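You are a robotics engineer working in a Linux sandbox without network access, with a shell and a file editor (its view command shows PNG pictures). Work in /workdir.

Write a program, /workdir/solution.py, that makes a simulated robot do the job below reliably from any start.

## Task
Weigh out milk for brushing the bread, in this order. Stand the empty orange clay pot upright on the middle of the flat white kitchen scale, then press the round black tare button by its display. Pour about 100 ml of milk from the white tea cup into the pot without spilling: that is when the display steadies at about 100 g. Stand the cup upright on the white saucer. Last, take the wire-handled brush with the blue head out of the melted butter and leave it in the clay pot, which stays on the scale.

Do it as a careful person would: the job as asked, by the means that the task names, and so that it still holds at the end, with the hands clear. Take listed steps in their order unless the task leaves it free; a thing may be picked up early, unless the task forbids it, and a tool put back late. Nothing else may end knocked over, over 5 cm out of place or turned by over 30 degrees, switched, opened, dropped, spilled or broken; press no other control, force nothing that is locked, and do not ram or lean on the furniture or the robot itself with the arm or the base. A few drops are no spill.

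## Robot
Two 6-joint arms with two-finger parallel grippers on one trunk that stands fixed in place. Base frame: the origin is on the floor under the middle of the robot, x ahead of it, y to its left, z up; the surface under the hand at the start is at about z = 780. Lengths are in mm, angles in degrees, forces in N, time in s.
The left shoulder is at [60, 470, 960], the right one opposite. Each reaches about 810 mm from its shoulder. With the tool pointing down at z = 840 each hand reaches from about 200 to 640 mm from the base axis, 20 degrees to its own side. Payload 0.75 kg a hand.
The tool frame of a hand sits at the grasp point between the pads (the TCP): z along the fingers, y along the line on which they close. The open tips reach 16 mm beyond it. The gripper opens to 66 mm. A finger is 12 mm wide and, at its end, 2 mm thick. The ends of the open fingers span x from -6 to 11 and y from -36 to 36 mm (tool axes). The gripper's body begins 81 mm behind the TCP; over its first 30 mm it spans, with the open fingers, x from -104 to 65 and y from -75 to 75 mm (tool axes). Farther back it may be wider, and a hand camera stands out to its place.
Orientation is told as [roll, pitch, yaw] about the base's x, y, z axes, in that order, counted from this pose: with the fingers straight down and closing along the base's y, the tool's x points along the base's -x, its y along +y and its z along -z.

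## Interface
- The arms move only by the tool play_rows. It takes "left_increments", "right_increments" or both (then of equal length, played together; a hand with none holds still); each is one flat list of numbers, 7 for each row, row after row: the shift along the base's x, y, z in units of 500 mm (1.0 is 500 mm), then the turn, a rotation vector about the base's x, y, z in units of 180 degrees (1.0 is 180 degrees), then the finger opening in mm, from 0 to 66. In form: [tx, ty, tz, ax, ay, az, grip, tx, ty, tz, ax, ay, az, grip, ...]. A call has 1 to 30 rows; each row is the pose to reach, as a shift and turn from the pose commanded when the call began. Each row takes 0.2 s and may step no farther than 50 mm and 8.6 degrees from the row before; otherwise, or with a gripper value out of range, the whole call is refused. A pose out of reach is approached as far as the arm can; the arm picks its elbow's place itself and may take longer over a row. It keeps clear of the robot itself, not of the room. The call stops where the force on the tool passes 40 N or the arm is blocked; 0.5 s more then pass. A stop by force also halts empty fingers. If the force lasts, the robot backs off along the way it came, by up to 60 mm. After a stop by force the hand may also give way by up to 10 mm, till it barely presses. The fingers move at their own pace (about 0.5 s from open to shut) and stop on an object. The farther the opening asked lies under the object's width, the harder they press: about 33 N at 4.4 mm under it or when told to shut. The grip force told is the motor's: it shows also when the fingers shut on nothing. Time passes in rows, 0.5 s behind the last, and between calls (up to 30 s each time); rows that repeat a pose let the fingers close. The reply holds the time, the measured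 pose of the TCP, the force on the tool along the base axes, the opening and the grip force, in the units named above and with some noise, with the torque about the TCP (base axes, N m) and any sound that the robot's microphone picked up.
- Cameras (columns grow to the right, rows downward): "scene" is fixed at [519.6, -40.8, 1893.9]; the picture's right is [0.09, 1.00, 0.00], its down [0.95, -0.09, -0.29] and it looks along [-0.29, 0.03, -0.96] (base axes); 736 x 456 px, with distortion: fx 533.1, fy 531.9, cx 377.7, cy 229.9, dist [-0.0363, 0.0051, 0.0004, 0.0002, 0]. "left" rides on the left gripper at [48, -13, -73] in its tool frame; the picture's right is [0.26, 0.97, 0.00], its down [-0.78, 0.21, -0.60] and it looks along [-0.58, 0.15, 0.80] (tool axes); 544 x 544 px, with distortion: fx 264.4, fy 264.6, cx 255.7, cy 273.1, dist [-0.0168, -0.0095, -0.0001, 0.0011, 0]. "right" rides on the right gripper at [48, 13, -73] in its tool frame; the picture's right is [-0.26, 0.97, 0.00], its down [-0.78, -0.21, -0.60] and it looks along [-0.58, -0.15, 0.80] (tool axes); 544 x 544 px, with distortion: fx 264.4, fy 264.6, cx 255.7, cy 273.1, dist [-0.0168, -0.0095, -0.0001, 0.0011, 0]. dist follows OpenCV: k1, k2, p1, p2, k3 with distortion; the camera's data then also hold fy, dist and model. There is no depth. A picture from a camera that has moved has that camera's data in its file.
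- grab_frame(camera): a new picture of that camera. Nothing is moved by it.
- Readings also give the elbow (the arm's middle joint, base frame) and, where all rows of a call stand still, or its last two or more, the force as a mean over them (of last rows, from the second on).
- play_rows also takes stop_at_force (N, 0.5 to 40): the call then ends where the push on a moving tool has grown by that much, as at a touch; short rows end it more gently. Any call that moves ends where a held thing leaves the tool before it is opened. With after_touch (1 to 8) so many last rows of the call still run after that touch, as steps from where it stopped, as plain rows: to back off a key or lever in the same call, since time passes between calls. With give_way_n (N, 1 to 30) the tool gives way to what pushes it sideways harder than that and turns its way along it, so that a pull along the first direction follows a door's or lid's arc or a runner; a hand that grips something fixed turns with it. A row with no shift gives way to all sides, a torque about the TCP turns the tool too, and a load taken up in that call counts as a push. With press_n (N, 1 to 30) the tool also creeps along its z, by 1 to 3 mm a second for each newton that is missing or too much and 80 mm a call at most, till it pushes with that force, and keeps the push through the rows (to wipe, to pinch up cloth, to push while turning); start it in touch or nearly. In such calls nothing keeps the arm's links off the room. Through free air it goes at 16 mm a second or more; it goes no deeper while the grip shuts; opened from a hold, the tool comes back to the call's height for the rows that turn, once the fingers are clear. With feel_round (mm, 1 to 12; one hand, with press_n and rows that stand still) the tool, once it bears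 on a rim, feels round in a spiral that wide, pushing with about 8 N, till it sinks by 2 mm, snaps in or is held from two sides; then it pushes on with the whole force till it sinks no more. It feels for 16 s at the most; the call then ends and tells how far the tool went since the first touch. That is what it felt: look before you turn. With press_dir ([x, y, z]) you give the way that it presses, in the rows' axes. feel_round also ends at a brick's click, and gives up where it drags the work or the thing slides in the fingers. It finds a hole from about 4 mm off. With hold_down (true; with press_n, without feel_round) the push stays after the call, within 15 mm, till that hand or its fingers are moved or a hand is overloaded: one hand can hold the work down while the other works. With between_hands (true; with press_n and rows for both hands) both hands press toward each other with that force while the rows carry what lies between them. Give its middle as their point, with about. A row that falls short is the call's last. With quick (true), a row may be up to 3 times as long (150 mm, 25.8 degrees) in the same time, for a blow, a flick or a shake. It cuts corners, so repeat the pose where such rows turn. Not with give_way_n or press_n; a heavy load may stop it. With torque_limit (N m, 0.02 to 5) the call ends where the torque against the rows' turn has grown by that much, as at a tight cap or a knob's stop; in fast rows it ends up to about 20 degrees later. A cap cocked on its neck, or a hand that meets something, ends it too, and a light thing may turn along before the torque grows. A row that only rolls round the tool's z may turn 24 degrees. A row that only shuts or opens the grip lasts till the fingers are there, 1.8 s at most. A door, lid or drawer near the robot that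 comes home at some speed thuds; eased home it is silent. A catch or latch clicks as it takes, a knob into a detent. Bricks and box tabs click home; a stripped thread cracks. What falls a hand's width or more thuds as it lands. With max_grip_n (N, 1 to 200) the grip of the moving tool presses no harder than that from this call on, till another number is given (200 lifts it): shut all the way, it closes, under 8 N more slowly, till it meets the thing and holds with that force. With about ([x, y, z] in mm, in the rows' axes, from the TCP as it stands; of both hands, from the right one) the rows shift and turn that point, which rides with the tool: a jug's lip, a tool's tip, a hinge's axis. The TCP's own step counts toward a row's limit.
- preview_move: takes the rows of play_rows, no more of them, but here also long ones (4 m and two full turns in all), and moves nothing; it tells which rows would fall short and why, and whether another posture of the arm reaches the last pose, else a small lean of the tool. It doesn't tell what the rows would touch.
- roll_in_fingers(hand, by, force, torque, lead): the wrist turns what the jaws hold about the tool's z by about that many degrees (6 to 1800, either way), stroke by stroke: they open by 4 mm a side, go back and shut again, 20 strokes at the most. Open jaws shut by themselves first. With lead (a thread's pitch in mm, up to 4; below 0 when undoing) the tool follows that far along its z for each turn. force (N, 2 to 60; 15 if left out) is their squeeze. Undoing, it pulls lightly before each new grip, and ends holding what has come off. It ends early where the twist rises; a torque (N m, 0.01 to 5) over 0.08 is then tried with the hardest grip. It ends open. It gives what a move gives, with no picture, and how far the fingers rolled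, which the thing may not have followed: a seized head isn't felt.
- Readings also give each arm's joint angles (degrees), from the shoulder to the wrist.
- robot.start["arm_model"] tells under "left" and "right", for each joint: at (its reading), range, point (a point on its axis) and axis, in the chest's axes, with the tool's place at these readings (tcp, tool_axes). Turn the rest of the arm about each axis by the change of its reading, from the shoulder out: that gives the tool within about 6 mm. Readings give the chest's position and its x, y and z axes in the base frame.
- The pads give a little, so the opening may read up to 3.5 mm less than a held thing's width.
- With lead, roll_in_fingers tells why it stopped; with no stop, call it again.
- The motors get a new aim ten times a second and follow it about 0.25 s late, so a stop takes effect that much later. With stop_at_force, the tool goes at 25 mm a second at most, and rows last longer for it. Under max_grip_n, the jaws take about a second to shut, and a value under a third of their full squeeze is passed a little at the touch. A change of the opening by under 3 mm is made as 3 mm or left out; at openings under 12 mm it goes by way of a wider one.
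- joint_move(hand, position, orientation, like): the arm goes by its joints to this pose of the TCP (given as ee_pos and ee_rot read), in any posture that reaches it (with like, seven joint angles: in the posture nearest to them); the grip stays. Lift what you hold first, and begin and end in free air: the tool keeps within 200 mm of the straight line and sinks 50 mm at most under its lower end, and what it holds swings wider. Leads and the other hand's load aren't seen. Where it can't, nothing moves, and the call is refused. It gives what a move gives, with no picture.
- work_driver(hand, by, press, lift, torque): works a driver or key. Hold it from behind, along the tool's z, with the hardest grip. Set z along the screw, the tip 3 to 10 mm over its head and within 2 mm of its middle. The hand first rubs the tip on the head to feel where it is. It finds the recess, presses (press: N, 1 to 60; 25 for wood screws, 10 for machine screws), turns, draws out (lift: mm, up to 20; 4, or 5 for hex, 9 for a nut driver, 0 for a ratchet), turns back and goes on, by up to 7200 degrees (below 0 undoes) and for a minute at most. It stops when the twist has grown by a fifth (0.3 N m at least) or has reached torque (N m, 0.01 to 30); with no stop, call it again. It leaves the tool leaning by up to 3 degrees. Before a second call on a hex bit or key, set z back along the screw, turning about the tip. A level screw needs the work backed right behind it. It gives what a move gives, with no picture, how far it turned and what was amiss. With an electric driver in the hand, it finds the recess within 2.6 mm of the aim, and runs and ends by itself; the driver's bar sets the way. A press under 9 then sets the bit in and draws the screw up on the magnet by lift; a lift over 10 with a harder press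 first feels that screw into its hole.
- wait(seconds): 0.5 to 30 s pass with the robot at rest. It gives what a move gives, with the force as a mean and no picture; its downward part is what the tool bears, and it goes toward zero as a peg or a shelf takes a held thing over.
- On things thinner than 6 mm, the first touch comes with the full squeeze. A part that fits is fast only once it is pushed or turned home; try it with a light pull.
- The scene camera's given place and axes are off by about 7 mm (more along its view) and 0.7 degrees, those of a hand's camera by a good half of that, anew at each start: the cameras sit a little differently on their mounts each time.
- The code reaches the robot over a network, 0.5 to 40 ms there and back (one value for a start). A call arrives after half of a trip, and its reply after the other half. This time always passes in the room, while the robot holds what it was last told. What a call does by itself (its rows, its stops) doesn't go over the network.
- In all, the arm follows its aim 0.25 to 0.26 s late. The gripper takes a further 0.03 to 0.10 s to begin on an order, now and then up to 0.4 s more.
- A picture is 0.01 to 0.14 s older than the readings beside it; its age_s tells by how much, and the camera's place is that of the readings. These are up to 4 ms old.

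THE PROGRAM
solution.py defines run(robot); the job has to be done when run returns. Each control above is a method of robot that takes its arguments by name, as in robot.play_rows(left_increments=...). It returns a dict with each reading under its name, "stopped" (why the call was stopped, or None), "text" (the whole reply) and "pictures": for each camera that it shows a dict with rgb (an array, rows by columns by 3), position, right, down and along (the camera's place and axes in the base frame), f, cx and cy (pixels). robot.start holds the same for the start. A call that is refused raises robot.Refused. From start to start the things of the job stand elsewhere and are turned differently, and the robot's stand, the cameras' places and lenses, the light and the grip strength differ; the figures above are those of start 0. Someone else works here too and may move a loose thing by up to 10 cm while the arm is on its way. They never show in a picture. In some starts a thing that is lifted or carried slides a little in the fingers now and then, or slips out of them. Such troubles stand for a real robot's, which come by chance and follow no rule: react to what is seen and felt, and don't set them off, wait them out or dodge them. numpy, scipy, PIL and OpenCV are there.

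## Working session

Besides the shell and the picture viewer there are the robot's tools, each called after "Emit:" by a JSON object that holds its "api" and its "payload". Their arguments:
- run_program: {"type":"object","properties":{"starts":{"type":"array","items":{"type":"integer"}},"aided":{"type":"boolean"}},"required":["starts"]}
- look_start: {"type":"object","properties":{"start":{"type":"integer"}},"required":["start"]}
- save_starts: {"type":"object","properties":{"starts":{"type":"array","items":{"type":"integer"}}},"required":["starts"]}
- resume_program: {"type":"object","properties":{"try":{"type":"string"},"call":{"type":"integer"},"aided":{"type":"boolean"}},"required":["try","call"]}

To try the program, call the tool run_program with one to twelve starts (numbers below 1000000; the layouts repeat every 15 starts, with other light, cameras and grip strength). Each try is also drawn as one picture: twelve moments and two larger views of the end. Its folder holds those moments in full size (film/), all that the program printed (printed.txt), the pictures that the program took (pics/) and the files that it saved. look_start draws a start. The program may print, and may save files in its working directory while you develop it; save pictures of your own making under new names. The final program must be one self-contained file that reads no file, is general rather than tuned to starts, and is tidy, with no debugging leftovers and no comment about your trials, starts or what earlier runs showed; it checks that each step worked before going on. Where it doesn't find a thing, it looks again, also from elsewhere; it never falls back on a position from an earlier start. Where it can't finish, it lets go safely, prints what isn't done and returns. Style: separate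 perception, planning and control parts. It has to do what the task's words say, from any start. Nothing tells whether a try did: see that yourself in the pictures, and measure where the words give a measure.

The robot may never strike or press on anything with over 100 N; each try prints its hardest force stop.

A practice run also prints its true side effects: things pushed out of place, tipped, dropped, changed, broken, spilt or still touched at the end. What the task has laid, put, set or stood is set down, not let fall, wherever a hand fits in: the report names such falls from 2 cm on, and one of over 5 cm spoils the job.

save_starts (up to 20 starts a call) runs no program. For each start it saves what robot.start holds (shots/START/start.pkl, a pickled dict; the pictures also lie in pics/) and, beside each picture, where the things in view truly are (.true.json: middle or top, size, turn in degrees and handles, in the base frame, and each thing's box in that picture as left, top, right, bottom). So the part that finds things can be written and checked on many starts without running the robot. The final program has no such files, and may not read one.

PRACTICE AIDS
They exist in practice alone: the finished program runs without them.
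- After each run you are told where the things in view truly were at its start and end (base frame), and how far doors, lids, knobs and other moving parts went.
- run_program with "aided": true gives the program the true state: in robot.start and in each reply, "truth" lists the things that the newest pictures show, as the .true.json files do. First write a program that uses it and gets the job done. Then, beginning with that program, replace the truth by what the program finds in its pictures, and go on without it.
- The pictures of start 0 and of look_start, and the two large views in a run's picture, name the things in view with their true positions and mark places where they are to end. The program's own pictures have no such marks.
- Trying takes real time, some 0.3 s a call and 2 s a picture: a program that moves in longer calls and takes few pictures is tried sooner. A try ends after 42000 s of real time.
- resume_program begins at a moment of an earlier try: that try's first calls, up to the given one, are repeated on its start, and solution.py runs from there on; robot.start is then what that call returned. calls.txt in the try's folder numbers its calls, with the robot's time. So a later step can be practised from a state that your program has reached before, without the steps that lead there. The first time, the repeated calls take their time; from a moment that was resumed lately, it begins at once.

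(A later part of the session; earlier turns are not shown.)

```bash
cd /workdir; cat src/d_plan.py src/e_ctrl.py
```

```text
# =============================================================================
# Planning
# =============================================================================

TARGET = 100.0
STAND_EDGE = 185.0          # the robot's own stand reaches this far ahead
GAPE = 44.0                 # how far the fingers open to take a thing
LIP = np.array([43.0, 0.0, 0.0])
POT_DEPTH, BRUSH_TIP = 53.0, np.array([-33.5, 0.0, 0.0])
SAFE_TILT, FULL_TILT = 36.0, 88.0
GRAMS_PER_DEGREE, DISPLAY_LAG = 5.0, 10.0

# The tool's pose in the frame of the thing that it holds. The cup's x points to where it pours.
POT_HOLD = fingers_down([0.0, 56.0, -15.0])
CUP_HOLD = Pose([0.0, 41.0, -16.0], turn(10.0 * Y) @ np.diag([1.0, -1.0, -1.0]))
BRUSH_HOLD = np.array([80.0, 0.0, 0.0])


class Unable(Exception):
    """The job can't go on."""


def choose(hand, options, poses_of, what):
    """Of the (cost, option) pairs, the cheapest option whose tool poses are well within reach."""
    def merit(cost, option):
        poses = poses_of(option)
        off_stand = min(pose([0.0, s * GAPE / 2, 0.0])[0] - STAND_EDGE - 15.0 + 2 * max(pose.p[2] - 870.0, 0.0)
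                        for pose in poses for s in (-1, 1))
        margin = min(off_stand, *map(hand.margin, poses))
        return min(margin, 12.0) - cost - 100.0 * (margin < -6.0)

    score, option = max(((merit(*pair), pair[1]) for pair in options), key=lambda item: item[0])
    if score < -100.0:
        raise Unable(f"{what} is out of reach")
    return option


def park_pose(side):
    """Out of the way, and out of the scene camera's view of the work."""
    return fingers_down([250.0, side * 560.0, 1020.0], side * 10.0)


def work_area(side):
    """The middle and the half size of the part of the table that an arm serves."""
    return np.array([390.0, side * 270.0, TABLE]), np.array([190.0, 370.0, 0.0])


def aim_pose(hand, target, ray, distance, swing=0.0, slant=0.0):
    """The camera sees the target along the ray (tool axes); the tool leans out as far as reach needs."""
    azimuth = azimuth_of(target - hand.shoulder)
    turns = [turn(azimuth * Z) @ turn(-lean * Y) @ turn(hand.side * (15.0 + swing) * Z) @ FINGERS_DOWN
             for lean in np.arange(slant, 41.0, 5.0)]
    poses = [Pose(target - R @ (distance * unit(ray) + hand.camera.p), R) for R in turns]
    return max(poses, key=lambda pose: min(hand.margin(pose), 10.0))


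def look_poses(hand, target, distance):
    """Poses from which the camera sees the target clear of the fingers, from different sides."""
    ray = np.array([-0.15, 0.04 * hand.side, 1.0])
    return [aim_pose(hand, target, ray, distance + more, swing, slant)
            for more, swing, slant in ((0.0, 0.0, 0.0), (20.0, -30.0, 20.0), (50.0, 30.0, 10.0))]


def fingertip_poses(hand, scale):
    """Poses from which the camera sees the fingertips against the white scale."""
    ray = fingertips(0.0, hand.side)[0] - hand.camera.p
    return [aim_pose(hand, scale(PAN / 2), ray, 175.0, swing) for swing in (0.0, -30.0, 30.0)]


def watch_way(scale):
    """The left hand's way to where it sees the display from under the pouring arm."""
    watch = Pose(scale(DISPLAY) + (-117.0, 46.0, 88.0), turn([-17.8, -31.8, 46.7]) @ FINGERS_DOWN)
    return [fingers_down(scale.p + (-100.0, 300.0, 200.0), 10.0), watch.shifted([-20.0, 120.0, 50.0]), watch]


def with_hover(tool):
    return [tool, tool.shifted(70.0 * Z)]


def pot_grasp(hand, pot):
    """The pot's pose and the hold on it: a pinch of its wall, on the side that brings the scale in reach."""
    best = azimuth_of(hand.shoulder - hand.scale.p) - 90.0
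    options = [(0.05 * abs(off), upright(pot.p, best + off)) for off in range(-120, 121, 5)]
    return choose(hand, options, lambda pose: with_hover(pose @ POT_HOLD), "the pot"), POT_HOLD


def cup_grasp(hand, cup):
    """A pinch of the cup's wall that keeps the handle away from the fingers and from the lip."""
    options = [(0.05 * abs(off - 200), upright(cup.p, cup.yaw - off)) for off in range(150, 301, 5)]
    return choose(hand, options, lambda pose: with_hover(pose @ CUP_HOLD), "the cup"), CUP_HOLD


def brush_grasp(hand, brush):
    """A pinch across the wires from above, with the fingertips clear of the table."""
    point = brush(BRUSH_HOLD)
    point[2] = max(point[2], TABLE + 16.0)
    options = [(0.4 * lean, fingers_down(point, brush.yaw) @ Pose(R=turn(-lean * Y))) for lean in range(0, 31, 5)]
    return brush, brush.inverse() @ choose(hand, options, with_hover, "the brush")


def button_press(hand, button):
    """The pose in which the shut fingertips touch the button."""
    options = [(0.05 * abs(yaw - 30), fingers_down(button + 16.0 * Z, yaw)) for yaw in range(-30, 61, 10)]
    return choose(hand, options, with_hover, "the tare button")


def standing_pose(hand, point):
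    """The pose in which the held thing stands upright with its origin at the point."""
    options = [(0.04 * abs(off), upright(point, hand.load_pose.yaw + off)) for off in range(-180, 180, 5)]
    return choose(hand, options, lambda pose: with_hover(pose @ hand.hold), f"the {hand.load.name}'s place")


def resting_brush(hand, pot):
    """The pose in which the held brush has its tip on the pot's floor and its handle just over the rim."""
    def resting(yaw, slope, roll):
        tip = pot.p - (POT_DEPTH - 5.0) * Z - 20.0 * heading(yaw)
        return upright(tip, yaw) @ Pose(R=turn(roll * X) @ turn(-slope * Y)) @ Pose(-BRUSH_TIP)

    options = [(0.02 * abs(off) + 0.5 * (slope - 36) + 0.4 * abs(roll), resting(hand.load_pose.yaw + off, slope, roll))
               for off, slope, roll in product(range(-180, 180, 10), (36, 44), (-20, -10, 0, 10, 20))]
    return choose(hand, options, lambda pose: with_hover(pose @ hand.hold), "the pot")


def level_way(hand, start, end):
    """The held thing's poses from start to end, turning about the vertical the way that the wrist allows."""
    def way(swing):
        level = Pose(end.p, turn(-swing * Z) @ end.R)
        count = 2 + int(max(abs(swing) / 12.0, level_distance(start.p, end.p) / 30.0))
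        return [start.toward(level, share).nudged(np.r_[0, 0, 0, 0, 0, share * swing])
                for share in np.linspace(0.0, 1.0, count)[1:]]

    swing = wrap(end.yaw - start.yaw)
    ways = [way(swing), way(swing - np.copysign(360.0, swing))]
    return max(ways, key=lambda poses: min(-3.0, *(hand.roll_margin(pose @ hand.hold) - 10.0 for pose in poses)))


class PourPath:
    """The cup's poses for a pour: its lip stays over the pot's middle, and its body clears the rim."""

    def __init__(self, pot, azimuth):
        self.pot, self.azimuth = pot, azimuth

    def tilted(self, tilt):
        angle = np.radians(tilt)
        height = 22.0 + min(85.0 * np.cos(angle), 47.0 / np.tan(angle)) + 1.5 * max(tilt - 58.0, 0.0)
        lip = self.pot.p + height * Z - 8.0 * heading(self.azimuth)
        return upright(lip, self.azimuth) @ Pose(R=turn(tilt * Y)) @ Pose(-LIP)

    def way_in(self):
        """From upright beside the pot to a tilt at which nothing runs out yet."""
        ahead = heading(self.azimuth)
        return [upright(self.pot.p + 108.0 * Z + 112.0 * ahead, self.azimuth),
                self.tilted(30.0).shifted(60.0 * ahead), self.tilted(SAFE_TILT)]


def plan_pour(hand, pot):
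    """Pours toward the shoulder, so that the tilt brings the wrist nearer."""
    best = azimuth_of(hand.shoulder - pot.p) + 18.0
    options = [(0.5 * abs(off), PourPath(pot, best + off)) for off in range(-15, 16, 3)]
    return choose(hand, options, lambda path: [pose @ hand.hold for pose in
                                               (*path.way_in(), path.tilted(60.0), path.tilted(75.0))], "the pot")


def tilt_to_go(weight):
    """How much farther a steady pour has to tilt when the display shows this weight."""
    return (TARGET - weight - DISPLAY_LAG) / GRAMS_PER_DEGREE

# =============================================================================
# Control
# =============================================================================

ROW_TIME = 0.2
OPEN, SHUT = 66.0, 0.0
SLIDE_LIMIT = 11.0
# How far each joint's command runs ahead before friction lets the joint follow.
JOINT_SLACK = np.array([0.07, 0.55, 0.2, 0.1, 0.12, 0.1])


class Halted(Exception):
    """A move ended early: by force, by a block, or because the load left the fingers."""


class Lost(Exception):
    """The fingers no longer hold the thing."""


class Slid(Exception):
    """The thing has slid so far in the fingers that it should be taken anew."""


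class Body:
    """The robot, with its newest readings."""

    def __init__(self, robot):
        self.robot, self.reading = robot, robot.start

    def call(self, name, **arguments):
        self.reading = getattr(self.robot, name)(**arguments)

    def picture(self, camera):
        return self.robot.grab_frame(camera=camera)["pictures"][camera]


class Arm:
    """Moves one arm to poses as its motors read them."""

    def __init__(self, body, name):
        self.body, self.name = body, name
        self.linkage = Linkage(body.robot.start["arm_model"][name], np.array(body.reading["chest position"]))
        self.grip = float(np.clip(self.width, SHUT, OPEN))
        self.slack = np.zeros(6)

    @property
    def pose(self):
        angles = self.body.reading[self.name + "_ee_rot"]
        R = Rotation.from_euler("xyz", angles, degrees=True).as_matrix() @ FINGERS_DOWN
        return Pose(self.body.reading[self.name + "_ee_pos"], R)

    @property
    def width(self):
        return self.body.reading[self.name + "_grip_width"]

    def play(self, steps, **options):
        """Plays rows given as shifts and turns from the present command."""
        rows = np.c_[np.array(steps) / [500, 500, 500, 180, 180, 180], np.full(len(steps), self.grip)]
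        self.body.call("play_rows", **{self.name + "_increments": rows.ravel().tolist()}, **options)
        if self.body.reading["stopped"]:
            self.slack = np.zeros(6)
            raise Halted(self.body.reading["stopped"])

    def follow(self, poses, **options):
        """Goes through the poses, one a row, taking up the joints' slack on the way."""
        link = self.linkage
        anchor = link.joints(self.pose)
        command = link.pose(anchor + self.slack)
        aim, steps = self.slack.copy(), []
        for pose in poses:
            q = link.joints(pose)
            moved = np.abs(q - anchor) > 0.08
            aim[moved] = (JOINT_SLACK * np.sign(q - anchor))[moved]
            anchor[moved] = q[moved]
            self.slack = self.slack + np.clip(aim - self.slack, -JOINT_SLACK * 0.7, JOINT_SLACK * 0.7)
            offset = link.pose(q).gap_to(link.pose(q + self.slack))
            steps.append(command.gap_to(pose.nudged(offset)))
        self.play(steps, **options)

    def between(self, start, end, share):
        """A pose on the straight way; a wide turn goes the way round that the wrist allows."""
        pose = start.toward(end, share)
        a, b = self.linkage.joints(start), self.linkage.joints(end)
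        if np.abs(a - b).max() > 90.0:
            pose.R = self.linkage.pose(a + share * (b - a)).R
        return pose

    def move(self, *goals, speed=140.0, turn_speed=28.0, **options):
        """Goes through the goals, starting and ending softly."""
        poses = [self.pose, *goals]
        times = [0.0]
        for a, b in zip(poses, poses[1:]):
            angle = 2 * np.linalg.norm(a.gap_to(self.between(a, b, 0.5))[3:])
            times.append(times[-1] + max(np.linalg.norm(b.p - a.p) / speed, angle / turn_speed, 0.01))

        def at(time):
            k = min(np.searchsorted(times, time, side="right"), len(goals))
            return self.between(poses[k - 1], poses[k], (time - times[k - 1]) / (times[k] - times[k - 1]))

        legs = int(np.ceil(times[-1] / (25 * ROW_TIME)))
        rows = int(np.ceil(times[-1] / legs / ROW_TIME)) + 3
        pace = np.minimum(np.minimum(np.arange(1, rows + 1), np.arange(rows, 0, -1)), 4)
        shares = np.r_[np.cumsum(pace) / pace.sum(), 1.0]
        for leg in range(legs):
            self.follow([at((leg + s) / legs * times[-1]) for s in shares], **options)

        self.grip = float(opening)
        self.play(np.zeros((4, 6)))


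class Hand:
    """An arm with its camera and its load, corrected by what it has measured of itself."""

    def __init__(self, body, name):
        self.body, self.name, self.side = body, name, 1 if name == "left" else -1
        self.arm = Arm(body, name)
        self.shoulder = self.arm.linkage.shoulder
        self.camera = self.arm.pose.inverse() @ View(body.robot.start["pictures"][name]).pose
        self.bias, self.level = np.eye(3), 0.0      # how the tool is turned and raised against its reading
        self.scale = None                           # the scale's pose as this hand finds it
        self.load = self.hold = None                # the held thing, and the tool's pose in its frame
        self.source = self.first_hold = None        # where that thing stood, and the hold when it was taken

    @property
    def pose(self):
        return Pose(self.arm.pose.p + self.level * Z, self.bias @ self.arm.pose.R)

    @property
    def load_pose(self):
        return self.pose @ self.hold.inverse()

    @property
    def tips(self):
        return self.pose(fingertips(self.arm.width, self.side))

    def as_read(self, pose):
        return Pose(pose.p - self.level * Z, self.bias.T @ pose.R)

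    def margin(self, pose):
        return self.arm.linkage.margin(self.as_read(pose))

    def roll_margin(self, pose):
        linkage = self.arm.linkage
        return linkage.limits[5, 1] - abs(linkage.joints(self.as_read(pose))[5])

    def view(self, whole=False):
        """A new picture; the fingers are masked unless the whole of it is asked for."""
        view = View(self.body.picture(self.name))
        view.pose = self.pose @ self.camera
        if not whole:
            hide_fingers(view, self.tips, self.side)
        return view

    def feel_load(self):
        if self.load and self.arm.width < 1.0:
            name, self.load = self.load.name, None
            raise Lost(f"the {name} slipped out of the fingers")

    def go(self, *goals, speed=170.0, turn_speed=32.0):
        """Moves through free air. The joints' friction can pass for a push, so a stop is tried again."""
        goals = list(goals)
        for attempt in range(3):
            try:
                self.arm.move(*map(self.as_read, goals), speed=speed / (1 + attempt), turn_speed=turn_speed)
                return self.feel_load()
            except Halted:
                self.feel_load()
                goals = goals[np.argmin([np.linalg.norm(self.pose.gap_to(goal)) for goal in goals]):]
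        raise Unable(f"the {self.name} arm is blocked")

    def settle(self, goal, speed=170.0):
        """Goes to the goal and corrects what the soft joints left short."""
        self.go(goal, speed=speed)
        for _ in range(3):
            gap = self.pose.gap_to(goal)
            if np.linalg.norm(gap[:3]) > 1.5 or np.linalg.norm(gap[3:]) > 1.0:
                self.go(goal, speed=60.0)

    def touch(self, goal, force):
        """Creeps toward the goal and tells whether it met something on the way."""
        try:
            self.arm.move(self.as_read(goal), speed=15.0, stop_at_force=force)
        except Halted:
            self.feel_load()
            return True
        return False

    def rise(self, height):
        """Goes straight up to this height, unless it is higher."""
        if self.pose.p[2] < height - 5.0:
            self.go(self.pose.shifted((height - self.pose.p[2]) * Z), speed=110.0)

    def take(self, thing, pose):
        """Shuts the fingers on the thing and tells whether they hold it."""
        self.arm.set_grip(SHUT)
        if 1.5 < self.arm.width < 15.0:
            self.load, self.source, self.hold = thing, pose, pose.inverse() @ self.pose
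            self.check_load()
            self.first_hold = self.hold
        return self.load is not None

    def check_load(self):
        """Measures how the thing now sits between the fingers."""
        pose = track_held(self.view(whole=True), self.load, self.pose, self.load_pose)
        if pose:
            self.hold = pose.inverse() @ self.pose

    def insist_on_hold(self):
        if np.linalg.norm(self.hold.p - self.first_hold.p) > SLIDE_LIMIT:
            raise Slid(f"the {self.load.name} slid in the fingers")

    def carry(self, *poses, speed=80.0, turn_speed=22.0):
        """Takes the held thing through these poses, and checks how it sits afterward."""
        self.go(*(pose @ self.hold for pose in poses), speed=speed, turn_speed=turn_speed)
        self.check_load()

    def release(self):
        self.load = None
        self.arm.set_grip(GAPE)
        self.rise(self.pose.p[2] + 75.0)
```

```bash
cd /workdir; cat src/f_job.py; echo ------------; cat dev/tail.py; echo -----------; cat dev/h4.py
```

```text
# =============================================================================
# The job
# =============================================================================

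TRIES = 5
TRAVEL_HEIGHT = TABLE + 170.0
LOOK_DISTANCE = {"scale": 310.0, "pot": 270.0, "cup": 250.0, "saucer": 290.0, "brush": 250.0}


class Job:
    def __init__(self, robot):
        self.body = Body(robot)
        self.left, self.right = Hand(self.body, "left"), Hand(self.body, "right")
        self.reader = DisplayReader()
        self.places = {}        # where each thing was last seen

    # --- Looking ------------------------------------------------------------------

    def park(self, hand):
        hand.rise(TRAVEL_HEIGHT)
        hand.go(park_pose(hand.side))

    def scan(self, view, hand, thing):
        """Where the scene camera has the thing, on this hand's side of the table; or None."""
        middle, half = work_area(hand.side)
        return search(view, thing, middle + thing.height * Z, half)

    def survey(self):
        """Finds the things roughly, and lets each hand measure itself against the scale."""
        self.park(self.right)
        self.park(self.left)
        for _ in range(TRIES):
            view = View(self.body.picture("scene"))
            scale = search(view, SCALE, np.array([390.0, 0.0, TABLE + SCALE.height]), (150.0, 200.0, 0.0))
            if scale:
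                break
        else:
            raise Unable("the scale isn't seen")
        for hand, thing in ((self.left, POT), (self.left, BRUSH), (self.right, CUP), (self.right, SAUCER)):
            found = self.scan(view, hand, thing)
            if found:
                self.places[thing.name] = found.p
        self.calibrate(self.right, scale)
        self.park(self.right)
        self.calibrate(self.left, scale)

    def calibrate(self, hand, scale):
        """The level scale shows how the tool is truly turned; the fingertips show where the camera sits."""
        turns = attitudes(scale.yaw + np.arange(-6, 7, 4))
        for pose in look_poses(hand, scale.p, LOOK_DISTANCE["scale"]):
            hand.go(pose)
            view = hand.view()
            seen = search(view, SCALE, scale.p, (66.0, 66.0, 30.0), turns, (5.0, 5.0, 8.0))
            if seen:
                break
        else:
            raise Unable(f"the {hand.name} hand doesn't see the scale")
        hand.bias = turn(scale.yaw * Z) @ seen.R.T
        tool, in_camera = hand.pose, view.pose.inverse() @ seen
        hand.arm.set_grip(GAPE)
        for pose in fingertip_poses(hand, tool @ hand.camera @ in_camera):
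            hand.go(pose)
            place = camera_place(hand.view(whole=True), hand.tips, hand.side)
            if place is not None:
                hand.camera = Pose(hand.pose.inverse()(place), hand.camera.R)
                break
        seen = tool @ hand.camera @ in_camera
        hand.level = TABLE + SCALE.height - seen.p[2]
        hand.scale = seen.shifted(hand.level * Z)

    def leads(self, hand, thing):
        """Where to look for a thing: where it was, where the scene camera has it, then all over."""
        if thing.name in self.places:
            yield self.places[thing.name], 0
        self.park(hand)
        found = self.scan(View(self.body.picture("scene")), hand, thing)
        if found:
            yield from ((found.p, k) for k in range(3))
        middle, half = work_area(hand.side)
        yield from ((place, 0) for place in grid(middle + thing.height * Z, (0.0, half[1], 0.0), 220.0))

    def look_at(self, hand, thing, place, side=0):
        """The thing's pose as seen from above the place, or None."""
        for _ in range(2):
            hand.rise(TRAVEL_HEIGHT)
            hand.go(look_poses(hand, place, LOOK_DISTANCE[thing.name])[side])
            view = hand.view()
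            found = search(view, thing, np.r_[place[:2], TABLE + thing.height + 5.0], (140.0, 140.0, 20.0))
            if not found or level_distance(found.p, place) < 50.0:
                break
            place = found.p
        return with_handle(view, found) if found and thing is CUP else found

    def locate(self, hand, thing):
        for place, side in self.leads(hand, thing):
            found = self.look_at(hand, thing, place, side)
            if found:
                self.places[thing.name] = found.p
                return found
        raise Unable(f"the {thing.name} isn't found")

    def read_scale(self, hand):
        """The weight on the display, or None if it can't be read from any side."""
        hand.rise(TRAVEL_HEIGHT)
        for pose in look_poses(hand, hand.scale(DISPLAY), 230.0)[::-1]:
            hand.go(pose)
            view = hand.view()
            panel = track(view, PANEL, hand.scale, 24.0)
            weight = panel and self.reader.read(view, panel)
            if weight is not None:
                return weight
        return None

    # --- Handling -------------------------------------------------------------------

    def pick(self, hand, thing, plan, pose=None):
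        """Takes the thing, looking again on the way down, and lifts it a little."""
        for _ in range(TRIES):
            pose, hold = plan(hand, pose or self.locate(hand, thing))
            hand.arm.set_grip(GAPE)
            for height in (75.0, 40.0):
                hand.go((pose @ hold).shifted(height * Z))
                pose = track(hand.view(), thing, pose)
                if not pose:
                    break
            else:
                hand.settle(pose @ hold, speed=50.0)
                if hand.take(thing, pose):
                    return hand.carry(hand.load_pose.shifted(22.0 * Z), speed=40.0)
                hand.release()
            pose = None
        raise Unable(f"the {thing.name} can't be taken")

    def raise_load(self, hand, height):
        """Takes the held thing straight up or down till its origin is at this height."""
        for _ in range(TRIES):
            gap = height - hand.load_pose.p[2]
            if abs(gap) < 7.0:
                break
            hand.carry(hand.load_pose.shifted(np.clip(gap, -90.0, 90.0) * Z), speed=60.0)

    def transfer(self, hand, goal, height):
        """Carries the held thing, with its origin at this height, to above the goal, in short legs."""
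        self.raise_load(hand, height)
        way = level_way(hand, *(Pose([*pose.p[:2], height], pose.R) for pose in (hand.load_pose, goal)))
        for leg in np.array_split(np.array(way, object), np.ceil(len(way) / 4)):
            hand.carry(*leg)

    def set_down(self, hand, goal):
        """Lowers the held thing till it stands, and lets go."""
        hand.settle(goal.shifted(22.0 * Z) @ hand.hold, speed=60.0)
        hand.carry(goal.shifted(14.0 * Z), speed=30.0)
        hand.touch(goal.shifted(-15.0 * Z) @ hand.hold, 6.0)
        self.places[hand.load.name] = hand.load_pose.p
        hand.release()

    def put_back(self, hand):
        """Sets the held thing down where it was taken."""
        if level_distance(hand.load_pose.p, hand.source.p) > 20.0:
            self.transfer(hand, hand.source, max(hand.load_pose.p[2], hand.source.p[2] + 40.0))
        self.set_down(hand, hand.source)

    # --- Pouring --------------------------------------------------------------------

    def watch_weight(self):
        """The weight that the left hand sees from its place by the display, or None."""
        for _ in range(3):
            view = self.left.view()
            self.panel = fit(view, PANEL, self.panel, (3.0, 3.0, 3.0, 1.0, 1.0, 1.0)).pose
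            weight = self.reader.read(view, self.panel)
            if weight is not None:
                return weight
        return None

    def steady_weight(self):
        weight = self.watch_weight()
        for _ in range(TRIES):
            self.body.call("wait", seconds=1.0)
            before, weight = weight, self.watch_weight()
            if weight is not None and weight == before:
                return weight
        return None

    def pour_briskly(self, path):
        """Tilts on while the display is short of the target, then tilts back at once."""
        hand, tilt, step = self.right, SAFE_TILT, 6.0

        def tilts(start, end, pace):
            return np.linspace(start, end, int(np.ceil(abs(end - start) / pace)) + 1)[1:]

        def play(*runs):
            hand.arm.follow([hand.as_read(path.tilted(t) @ hand.hold) for t in np.concatenate(runs)])

        rest = FULL_TILT
        while rest > step + 1.0:
            play(tilts(tilt, tilt + step, 2.0))
            tilt, weight = tilt + step, self.watch_weight()
            rest = 0.0 if weight is None else np.clip(tilt_to_go(weight), 0.0, FULL_TILT - tilt)
        play(tilts(tilt, tilt + rest, 2.0), [tilt + rest] * 2, tilts(tilt + rest, SAFE_TILT, 4.0))

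    # --- The steps: each call makes one attempt and tells whether the step is done ----

    def stand_pot_on_scale(self):
        hand = self.left
        pot, middle = self.locate(hand, POT), hand.scale(PAN) + POT.height * Z
        if level_distance(pot.p, middle) < 12.0:
            self.park(hand)
            return True
        self.pick(hand, POT, pot_grasp, pot)
        self.raise_load(hand, middle[2] + 26.0)
        hand.insist_on_hold()
        goal = standing_pose(hand, middle)
        self.transfer(hand, goal, middle[2] + 26.0)
        self.set_down(hand, goal)
        return False

    def tare(self):
        hand = self.right
        press = button_press(hand, hand.scale(BUTTON))
        hand.rise(TRAVEL_HEIGHT)
        hand.go(press.shifted([-25.0, 0.0, 100.0]))
        panel = track(hand.view(), PANEL, hand.scale, 24.0)
        if not panel:
            return False
        press = button_press(hand, panel(BUTTON))
        hand.arm.set_grip(SHUT)
        hand.settle(press.shifted(18.0 * Z), speed=80.0)
        hand.go(press.shifted(8.0 * Z), speed=30.0)
        hand.touch(press.shifted(-12.0 * Z), 10.0)
        hand.rise(TRAVEL_HEIGHT)
        hand.arm.set_grip(GAPE)
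        return self.read_scale(hand) in (-1, 0, 1)

    def pour_milk(self):
        hand = self.right
        pot = upright(np.r_[self.locate(hand, POT).p[:2], TABLE + SCALE.height + POT.height])
        self.pick(hand, CUP, cup_grasp)
        hand.insist_on_hold()
        path = plan_pour(hand, pot)
        beside, *over = path.way_in()
        self.raise_load(hand, beside.p[2])
        hand.insist_on_hold()
        self.transfer(hand, beside, beside.p[2])
        hand.insist_on_hold()
        hand.carry(over[0], speed=50.0, turn_speed=12.0)
        hand.carry(over[1], speed=50.0, turn_speed=12.0)
        hand.settle(over[1] @ hand.hold, speed=50.0)
        way = watch_way(self.left.scale)
        self.left.go(*way)
        self.panel = track(self.left.view(), PANEL, self.left.scale, 40.0)
        weight = self.panel and self.steady_weight()
        hand.check_load()
        if weight is not None and weight > -3:
            self.pour_briskly(path)
            weight = self.steady_weight()
        self.left.go(*way[-2::-1])
        self.park(self.left)
        hand.check_load()
        hand.carry(over[0], beside, speed=60.0, turn_speed=15.0)
        print("poured", weight)
        return True

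    def stand_cup_on_saucer(self):
        hand = self.right
        goal = standing_pose(hand, np.r_[self.places["saucer"][:2], TABLE + 4.0 + CUP.height])
        aside = goal @ Pose([0.0, -110.0, 0.0])
        self.transfer(hand, aside, hand.load_pose.p[2])
        saucer = search(hand.view(), SAUCER, np.r_[goal.p[:2], TABLE + SAUCER.height], (140.0, 140.0, 10.0))
        if saucer:
            goal = standing_pose(hand, np.r_[saucer.p[:2], goal.p[2]])
        self.transfer(hand, goal, goal.p[2] + 40.0)
        self.set_down(hand, goal)
        hand.view()
        for pose in look_poses(hand, goal.p, 250.0):
            hand.go(pose)
            hand.view()
        self.park(hand)
        return True

    def leave_brush_in_pot(self):
        hand = self.left
        pot = self.locate(hand, POT)
        self.pick(hand, BRUSH, brush_grasp)
        goal = resting_brush(hand, pot)
        self.transfer(hand, goal, goal.p[2] + 75.0)
        hand.settle(goal.shifted(15.0 * Z) @ hand.hold, speed=50.0)
        hand.carry(goal, speed=30.0)
        self.places["brush"] = hand.load_pose.p
        hand.release()
        hand.view()
        self.locate(hand, BRUSH)
        self.read_scale(hand)
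        self.park(hand)
        return True

    def do(self, hand, step):
        """Repeats a step till it is done, taking anew what slides far or slips out."""
        for _ in range(TRIES + 2):
            try:
                try:
                    if step():
                        return
                except Slid as trouble:
                    print(trouble)
                    self.put_back(hand)
            except Lost as trouble:
                print(trouble)
                hand.release()
        raise Unable("it went wrong too often")


def run(robot):
    job = Job(robot)
    job.survey()
    job.do(job.left, job.stand_pot_on_scale)
    job.do(job.right, job.tare)
    job.do(job.right, job.pour_milk)
    job.do(job.right, job.stand_cup_on_saucer)
    job.do(job.left, job.leave_brush_in_pot)
------------


# ---- development wrapper ----
import pickle, traceback, time as _time
np.set_printoptions(suppress=True,linewidth=200,formatter={'float':lambda v:'%.1f'%v})
_OUT=[]; _EV=[]; _G={}
def note(*a): _OUT.append('#%d t%.0f '%(len(_G['r'].log)-1,_G['r'].t)+' '.join(str(x) for x in a))
class Rec:
    def __init__(s,r):
        s.r=r; s.start=dict(r.start); s.Refused=r.Refused; s.log=[('start',{},r.start)]; s.truth={}; s.t=0; s.upd(r.start); _G['r']=s
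    def upd(s,d):
        s.t=d.get('time_s',s.t)
        for t in d.get('truth',[]) or []:
            if t['name']=='saucer' and 'top' not in t: continue
            s.truth[t['name']]=t
    def __getattr__(s,n):
        def f(**k):
            d=getattr(s.r,n)(**k); s.log.append((n,k,d)); s.upd(d)
            for l in d['text'].split('\n'):
                if not l.startswith(('left_','right_','time_s','chest','taken','left joints','right joints','stops so far')): note('TEXT',l[:150])
            return {a:b for a,b in d.items() if a!='truth'}
        return f
def _true(name):
    T=_G['r'].truth
    try:
        if name=='pot': c=T['clay pot']; return np.r_[c['centre'][:2],c['centre'][2]+30],c.get('tilt')
        if name=='cup':
            c=T['tea cup']; return np.r_[c['centre'][:2],c['centre'][2]+41.5]-17.7*heading(c['yaw']),c.get('tilt')
        if name=='saucer': return np.r_[T['saucer']['top'][:2],792],0
        if name.startswith('scale'): return np.r_[T['kitchen scale']['centre'][:2],797.5],0
        if name=='brush':
            b=T['basting brush']; return (upright(b['centre'],b['yaw'])@Pose(R=turn(-b.get('tilt',0)*Y))@Pose([-40.5,0,0])).p,b.get('tilt')
    except KeyError: pass
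    return np.zeros(3),None
def _spy(name):
    f=globals()[name]
    def g(view,thing,*a,**k):
        t=_time.process_time(); r=f(view,thing,*a,**k); tp,tilt=_true(thing.name); extra=''
        if name=='track_held' and r: d=a[0].inverse(); extra='in hand %s'%((d@a[1]).gap_to(d@r))
        name=='track_held' or note(name,thing.name,'None' if r is None else 'err %s lean %.1f/%s'%(r.p-tp,r.lean,tilt),extra,'%.1fs'%(_time.process_time()-t))
        _EV.append(dict(i=len(_G['r'].log)-1,f=name,thing=thing.name,cam=(view.pose.p,view.pose.R),res=r and (r.p,r.R),args=[(x.p,x.R) if isinstance(x,Pose) else x for x in a]))
        return r
    globals()[name]=g
for _n in('search','track','track_held'): _spy(_n)
def _after(cls,name,say):
    f=getattr(cls,name)
    def g(self,*a,**k):
        r=f(self,*a,**k); note(name,say(self,r,*a)); return r
    setattr(cls,name,g)
_after(DisplayReader,'read',lambda s,r,*a:'%s  cup tilt %s read tilt %s'%(r,_true('cup')[1],_G['job'].right.load and '%.1f'%_G['job'].right.load_pose.lean))
_init=Job.__init__
def _i(self,r): _G['job']=self; _init(self,r)
Job.__init__=_i
_after(Job,'calibrate',lambda s,r,h,*a:'%s bias %s level %.1f cam %s scale err %s'%(h.name,turn_of(h.bias),h.level,h.camera.p,h.scale.p-_true('scale')[0]))
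_after(Hand,'touch',lambda s,r,g,*a:'%s above goal %.1f F %s'%(r,s.pose.p[2]-g.p[2],s.body.reading[s.name+'_force']))
_after(Arm,'set_grip',lambda s,r,o:'%s %s -> %s'%(s.name,o,s.width))
_view=Hand.view
def _v(self,*a,**k):
    v=_view(self,*a,**k); P=lambda x:x and (x.p,x.R)
    _EV.append(dict(i=len(_G['r'].log)-1,f='view',hand=self.name,cam=P(v.pose),tool=P(self.pose),width=self.arm.width,load=self.load and self.load.name,hold=P(self.hold),scale=P(self.scale)))
    if self.load: tp,tilt=_true(self.load.name); _G['h']='w %s err %s lean %.1f/%s z %.0f'%(self.arm.width,self.load_pose.p-tp,self.load_pose.lean,tilt,tp[2])
    return v
Hand.view=_v
_choose=choose
def choose(hand,options,poses_of,what):
    o=_choose(hand,options,poses_of,what); note('choose',what,'margin %.0f'%min(map(hand.margin,poses_of(o))),'cost %.1f'%[c for c,x in options if x is o][0]); return o
_NAME={'pot':'clay pot','cup':'tea cup','brush':'basting brush'}
def _in_tool(h): return h.pose.inverse()(_G['r'].truth[_NAME[h.load.name]]['centre'])
_check=Hand.check_load
def _c(self):
    aided=bool(_G['r'].truth)
    if aided and getattr(self,'_src',None) is not self.source: self._src,self._h0,self._t0=self.source,self.hold,_in_tool(self)
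    _check(self)
    if aided:
        d=_in_tool(self)-self._t0; _EV.append(dict(i=len(_G['r'].log)-1,f='slide',d=d,h0=(self._h0.p,self._h0.R)))
        note('slide',self.load.name,'true',d,'seen',self._h0.inverse().gap_to(self.hold.inverse()),_G['h'])
        if TRUTH_HOLD: self.hold=self._h0.inverse().shifted(d*[1,0,1] if np.linalg.norm(d*[1,0,1])>4 else 0).inverse()
Hand.check_load=_c
TRUTH_HOLD=True
_run=run
def run(robot):
    r=Rec(robot)
    try: _run(r)
    except BaseException: _OUT.append(traceback.format_exc()); print(traceback.format_exc()[-700:])
    finally:
        pickle.dump(r.log,open('log.pkl','wb')); pickle.dump(_EV,open('ev.pkl','wb')); open('dev.txt','w').write('\n'.join(_OUT)+'\n')
-----------
from ev import *
def seqs(pats):
    for pat in pats:
      for run in sorted(glob.glob('/workdir/runs/'+pat)):
        L,E=load(run); cur=[]
        for e in [e for e in E if e['f']=='view']+[dict(load=None,hand='left'),dict(load=None,hand='right')]:
            if e['load']:
                if not cur or cur[-1].i!=e['i']-1: cur.append(view_at(L,E,e['i']))
            elif cur and cur[0].e['hand']==e['hand']: yield run.split('/')[-1],cur; cur=[]
def track_held(view, thing, tool, pose, first):
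    local, thing = tool.inverse() @ pose, CLOSE_UPS[thing.name]
    if first: moves = [Pose(p) for p in grid(np.zeros(3),(6,5,6),(1.5,1.25,1.5))]
    else: moves = [Pose([x, 0.0, z], turn(swing * Y)) for x, z, swing in product(range(-8, 9, 2), range(-6, 34, 2), SW[thing.name])]
    poses=[tool@m@local for m in moves]
    likely = likely_poses(view, thing, np.array([p.p for p in poses]), np.array([p.R for p in poses]), 4)
    fits=[fit(view, thing, guess, DOUBT, tool) for guess in [pose]+likely]
    sc=[f.match*f.visible for f in fits]
    k=int(np.argmax(np.array(sc)*([1.2]+[1]*len(likely))))
    return fits[k].pose,k,sc[0],max(sc[1:])
SW=dict(pot=[0],cup=range(-12,13,4),brush=range(-20,21,4))
DOUBT=(2.0, 1.5, 3.0, 2.0, 2.0, 1.5)
if __name__=='__main__':
  for run,vs in seqs(sys.argv[2:]):
    th=THINGS[vs[0].e['load']]
    if th.name not in sys.argv[1]: continue
    loc=vs[0].hold.inverse(); out=[]; t=time.time()
    for j,v in enumerate(vs):
        p,k,s0,s1=track_held(v,th,v.tool,v.tool@loc,j==0); new=v.tool.inverse()@p
        if j==0: g=loc.gap_to(new); ref=new; out.append('first %s %.2f/%.2f |'%(g,s0,s1))
        else: g=ref.gap_to(new); out.append('%s%.0f,%.0f,%.0f°(%.0f/%.0f)'%('#%d:'%v.i if k else '',g[0],g[2],g[4],100*s0,100*s1))
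        loc=new
    print(run,th.name,'%.2fs'%((time.time()-t)/len(vs)),' '.join(out))
```

```bash
cd /workdir/dev; cat ev.py; echo ------; cat k1.py; echo ------; cat k2.py; echo -----; cat k3.py; echo -----; cat h5.py; ls /workdir/runs | tail -8; ls /workdir/runs/015* | head -30
```

```text
from lib import *
def load(run):
    run=glob.glob(f'/workdir/runs/{run}*')[0] if not run.startswith('/') else run
    return pickle.load(open(run+'/log.pkl','rb')),pickle.load(open(run+'/ev.pkl','rb'))
THINGS={t.name:t for t in(POT,CUP,SAUCER,SCALE,PANEL,BRUSH)}
def view_at(L,E,i,hide=False):
    c=L[i][1]['camera']; v=View(L[i][2]['pictures'][c]); v.i=i
    for e in E:
        if e['i']==i and e['f']=='view':
            v.pose=Pose(*e['cam']); v.tool=Pose(*e['tool']); v.e=e; v.hold=e['hold'] and Pose(*e['hold']); v.side=SIDE[c]
            if hide: hide_fingers(v,v.tool(fingertips(e['width'],SIDE[c])),SIDE[c])
    return v
def truth_at(L,i):
    T={}
    for n,a,d in L[:i+1]:
        for t in d.get('truth',[]) or []:
            if not(t['name']=='saucer' and 'top' not in t): T[t['name']]=t
    return T
def show(run,idx,**k):
    L,E=load(run); ims=[]
    for i in idx:
        v=view_at(L,E,i); it=[((CLOSE_UPS if e['f']=='track_held' else THINGS)[e['thing']],Pose(*e['res'])) for e in E if e['i']==i and e.get('res')]
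        ims.append(draw(v,it,str(i)))
    mont(ims,**k)
if __name__=='__main__':
    show(sys.argv[1],[int(x) for x in sys.argv[2].split(',')],cols=int(sys.argv[3]) if len(sys.argv)>3 else 4,scale=float(sys.argv[4]) if len(sys.argv)>4 else .7)
------
from lib import *
for f in('d_plan','e_ctrl'): exec(open(f'/workdir/src/{f}.py').read())
class Fake: pass
for s in range(15):
    rb=Fake(); rb.start=pickle.load(open(f'../shots/{s}/start.pkl','rb')); body=Body(rb); L=Hand(body,'left'); R=Hand(body,'right')
    import json; T={}
    for f in glob.glob(f'../shots/{s}/pics/*.true.json'):
        d=json.load(open(f)); d=d if isinstance(d,list) else d.get('things',d)
        for t in d: T.setdefault(t['name'],t)
    for r in [x for x in SURVEY() if x.endswith(f't{s}')]+glob.glob(f'../runs/005_start{s}'): T.update(shots(r)[1]['T'])
    sc=upright(truepos(T,'scale')); L.scale=R.scale=sc; m=lambda h,*p:'%3.0f'%min(map(h.margin,p)); line='%2d %s'%(s,sc.p[:2])
    if s==0: print(L.arm.linkage.lengths,L.camera.p)
    line+=' fing '+m(L,*fingertip_poses(L,sc))+m(R,*fingertip_poses(R,sc))+' watch'+m(L,*watch_way(sc))
    pot,H=pot_grasp(L,upright(truepos(T,'pot'))); L.load,L.hold=POT,H; cur=pot
    Hand.load_pose=property(lambda self:cur)
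    g=standing_pose(L,sc(PAN)+62*Z); line+=' pot %s'%pot.p[:2]+m(L,pot@H)+m(L,g@H)+' dy%4.0f'%wrap(g.yaw-pot.yaw); pot=g
    cur,H=cup_grasp(R,upright(truepos(T,'cup'),T['tea cup']['yaw'])); R.load,R.hold=CUP,H; path=plan_pour(R,pot)
    w=level_way(R,cur.shifted(100*Z),path.way_in()[0])
    line+=' cup h%4.0f'%((T['tea cup']['yaw']-cur.yaw)%360)+m(R,cur@H)+' way%3d'%len(w)+m(R,*[p@H for p in w])+' pour %.0f'%path.azimuth+''.join(m(R,p@H) for p in[*path.way_in(),path.tilted(60),path.tilted(75),path.tilted(88)])
    cur=w[-1]; g=standing_pose(R,truepos(T,'saucer')+77*Z); line+=' sau'+m(R,g@H)+' dy%4.0f'%wrap(g.yaw-cur.yaw)
    cur,H=brush_grasp(L,truebrush(T)); L.load,L.hold=BRUSH,H; g=resting_brush(L,pot); w=level_way(L,cur.shifted(90*Z),g.shifted(70*Z))
    line+=' brush lean %2.0f'%(180-(cur@H).lean)+m(L,cur@H)+' y%4.0f l%3.0f'%(g.yaw,g.lean)+m(L,g@H)+m(L,*[p@H for p in w])
    print(line)
------
from lib import *
for f in('d_plan','e_ctrl'): exec(open(f'/workdir/src/{f}.py').read())
def balls(K,pose,w):
    B=[]
    for s in(-1,1): B+=[(2,s*(w/2+2),5,13),(0,s*(w/2+6),-25,20),(0,s*(w/2+10),-55,28)]
    B+=[(0,y,-95,36) for y in(-48,-16,16,48)]+[(50,0,-85,28),(-82,0,-108,34),(-45,0,-120,30),(0,0,-135,45),(0,0,-170,48)]
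    B=np.array(B,float); q=K.joints(pose); e=K.elbow(q); wr=K.wrist(pose)
    return np.r_[np.c_[pose(B[:,:3]),B[:,3]],[np.r_[wr+(e-wr)*f,58 if f<.4 else 42] for f in np.linspace(0,1,7)]]
def gap(A,B): return (np.linalg.norm(A[:,None,:3]-B[None,:,:3],axis=2)-A[:,None,3]-B[None,:,3]).min()
def segdist(a,b,B):
    d=b-a; t=np.clip((B[:,:3]-a)@d/(d@d),0,1); return (np.linalg.norm(a+t[:,None]*d-B[:,:3],axis=1)-B[:,3]).min()
class Fake: pass
rb=Fake(); rb.start=pickle.load(open(f'../shots/0/start.pkl','rb')); body=Body(rb); L=Hand(body,'left'); R=Hand(body,'right'); R.hold=CUP_HOLD
def obstacles(sc,tilts=(36,45,55,65,75,88)):
    pot=upright(sc(PAN)+62*Z); path=plan_pour(R,pot); RB=[]
    for th in tilts:
        C=path.tilted(th); RB+=[balls(R.arm.linkage,C@CUP_HOLD,4),np.c_[C([[0,0,-20],[0,0,-55],[-60,0,-40],[-43,-43,-40],[0,-60,-40]]),[48,45,25,25,25]]]
    return np.concatenate(RB),np.array([np.r_[pot.p+[0,0,-15]+42*heading(a),20] for a in range(0,360,30)])
if __name__=='__main__':
  for xy in[(360,0),(360,50),(410,0),(410,-50),(360,-50)]:
    sc=upright([*xy,797.5]); RB,PB=obstacles(sc); way=watch_way(sc); print(xy,[round(L.margin(p)) for p in way]); W=way[-1]; cam=W(L.camera.p); disp=sc(DISPLAY)
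    for roll,pan in product((0,-10,-20,-30),(0,-10,-20)):
        Rm=turn(pan*Z)@turn(roll*unit(disp-cam)); T=Pose(cam+Rm@(W.p-cam),Rm@W.R); B=balls(L.arm.linkage,T,44); d=(T@L.camera).inverse()(disp); u=264*d[:2]/d[2]+[256,273]
        if xy in((360,0),(410,-50),(360,-50)): print('   ',roll,pan,'margin %3.0f armgap %3.0f potgap %3.0f low %4.0f los %3.0f'%(L.margin(T),gap(B,RB),gap(B,PB),(B[:,2]-B[:,3]).min(),min(segdist(cam,disp+[s,8,0],np.r_[RB,PB]) for s in(-28,28))),u,T.R[:,2].round(2).tolist())
-----
from k2 import *
for xy in[(360,0),(360,50),(410,0),(410,-50),(360,-50)]:
    sc=upright([*xy,797.5]); RB,PB=obstacles(sc); R0,_=obstacles(sc,(36,)); way=[park_pose(1)]+watch_way(sc)
    print(xy,[round(L.margin(p)) for p in way],[round(min(gap(balls(L.arm.linkage,a.toward(b,s),44),R0) for s in np.linspace(0,1,8))) for a,b in zip(way,way[1:])],round(gap(balls(L.arm.linkage,way[-1],44),RB)))
-----
from ev import *
def hide_cup(view,pose):
    outline=np.vstack([circle('white',r,24,(0,0,z)).points for r,z in((47,0),(46,-50),(36,-86))])
    cv2.fillConvexPoly(view.free,cv2.convexHull(view.pixels(pose(outline)).round().astype(np.int32)),0)
def cupaxis(T): c=T['tea cup']; return np.r_[c['centre'][:2],c['centre'][2]+41.5]-17.7*heading(c['yaw'])
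RIM=replace(CUP,edges=[circle("white", r, 60, glossy=True) for r in (43.4, 40.4)],grain=1.5)
def q(v,th,p):
    if p is None: return None
    f=fit(v,th,p,(1,1,1,.1,.1,.1)); return '%.2f/%.2f'%(f.match,f.visible)
ims=[]
for s in range(6):
    L,E=load('015_start%d'%s); V=[e for e in E if e['f']=='view']
    k=max(j for j,e in enumerate(V) if e['load']=='brush'); c=max(j for j,e in enumerate(V) if e['load']=='cup')
    w=[e['i'] for e in E if e['f']=='track' and e['thing']==PANEL.name and L[e['i']][1]['camera']=='left'][0]
    v=view_at(L,E,w,True); T=truth_at(L,w); sc=Pose(*v.e['scale']); seen=Pose(*[e for e in E if e['i']==w and e['f']=='track'][0]['res'])
    exp=upright(truepos(T,'pot')-truepos(T,'scale')+seen.p); p=track(v,POT,exp,30); f=fit(v,POT,exp,(10,10,3,.7,.7,.01))
    print(s,'watch pot',p and p.p-exp.p,q(v,POT,p),f.pose.p-exp.p,'%.2f %.2f'%(f.match,f.visible)); ims.append(draw(v,[(POT,f.pose)]))
    i=V[c-1]['i']; v=view_at(L,E,i,True); hide_cup(v,Pose(*[e for e in E if e['i']==i and e['f']=='track_held'][0]['res'])); T=truth_at(L,i); t=truepos(T,'saucer'); p=search(v,SAUCER,t+[5,-5,0],(120,120,10))
    print('   saucer hover',p and p.p-t,q(v,SAUCER,p)); ims.append(draw(v,[(SAUCER,p)] if p else []))
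    for j in (c+2,c+3,c+4):
        i=V[j]['i']; v=view_at(L,E,i,True); T=truth_at(L,i); t=truepos(T,'saucer'); u=cupaxis(T); t0=time.time()
        r=track(v,RIM,upright(u+[4,-4,3]),20); t0=time.time()-t0
        if r: hide_cup(v,r)
        p=search(v,SAUCER,t+[5,-5,0],(140,140,20))
        print('   look',j-c-2,'cup',r and r.p-u,q(view_at(L,E,i,True),RIM,r),'%.1fs'%t0,'saucer',p and p.p-t,q(v,SAUCER,p))
        if j==c+2: ims.append(draw(v,([(SAUCER,p)] if p else [])+([(RIM,r)] if r else [])))
    i=V[k+2]['i']; v=view_at(L,E,i,True); T=truth_at(L,i); t=truepos(T,'brush'); t0=time.time(); pot=search(v,POT,t+[0,0,30],(140,140,20)); p=search(v,HEAD,pot.p-30*Z,(45,45,10),attitudes(range(0,360,10),[36]))
    print('   head',p and p.p-t,q(v,HEAD,p),'%.1fs'%(time.time()-t0),'pot',pot.p-truepos(T,'pot'),p and p.p-pot.p); ims.append(draw(v,[(HEAD,p)] if p else []))
mont(ims,cols=8,scale=.45)
013_start0
014_start0
015_start0
015_start1
015_start2
015_start3
015_start4
015_start5
/workdir/runs/015_start0:
calls.txt
dev.txt
ev.pkl
film
film.png
log.pkl
pics
printed.txt
solution.py

/workdir/runs/015_start1:
calls.txt
dev.txt
ev.pkl
film
film.png
log.pkl
pics
printed.txt
solution.py

/workdir/runs/015_start2:
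calls.txt
dev.txt
ev.pkl
film
film.png
log.pkl
pics
```

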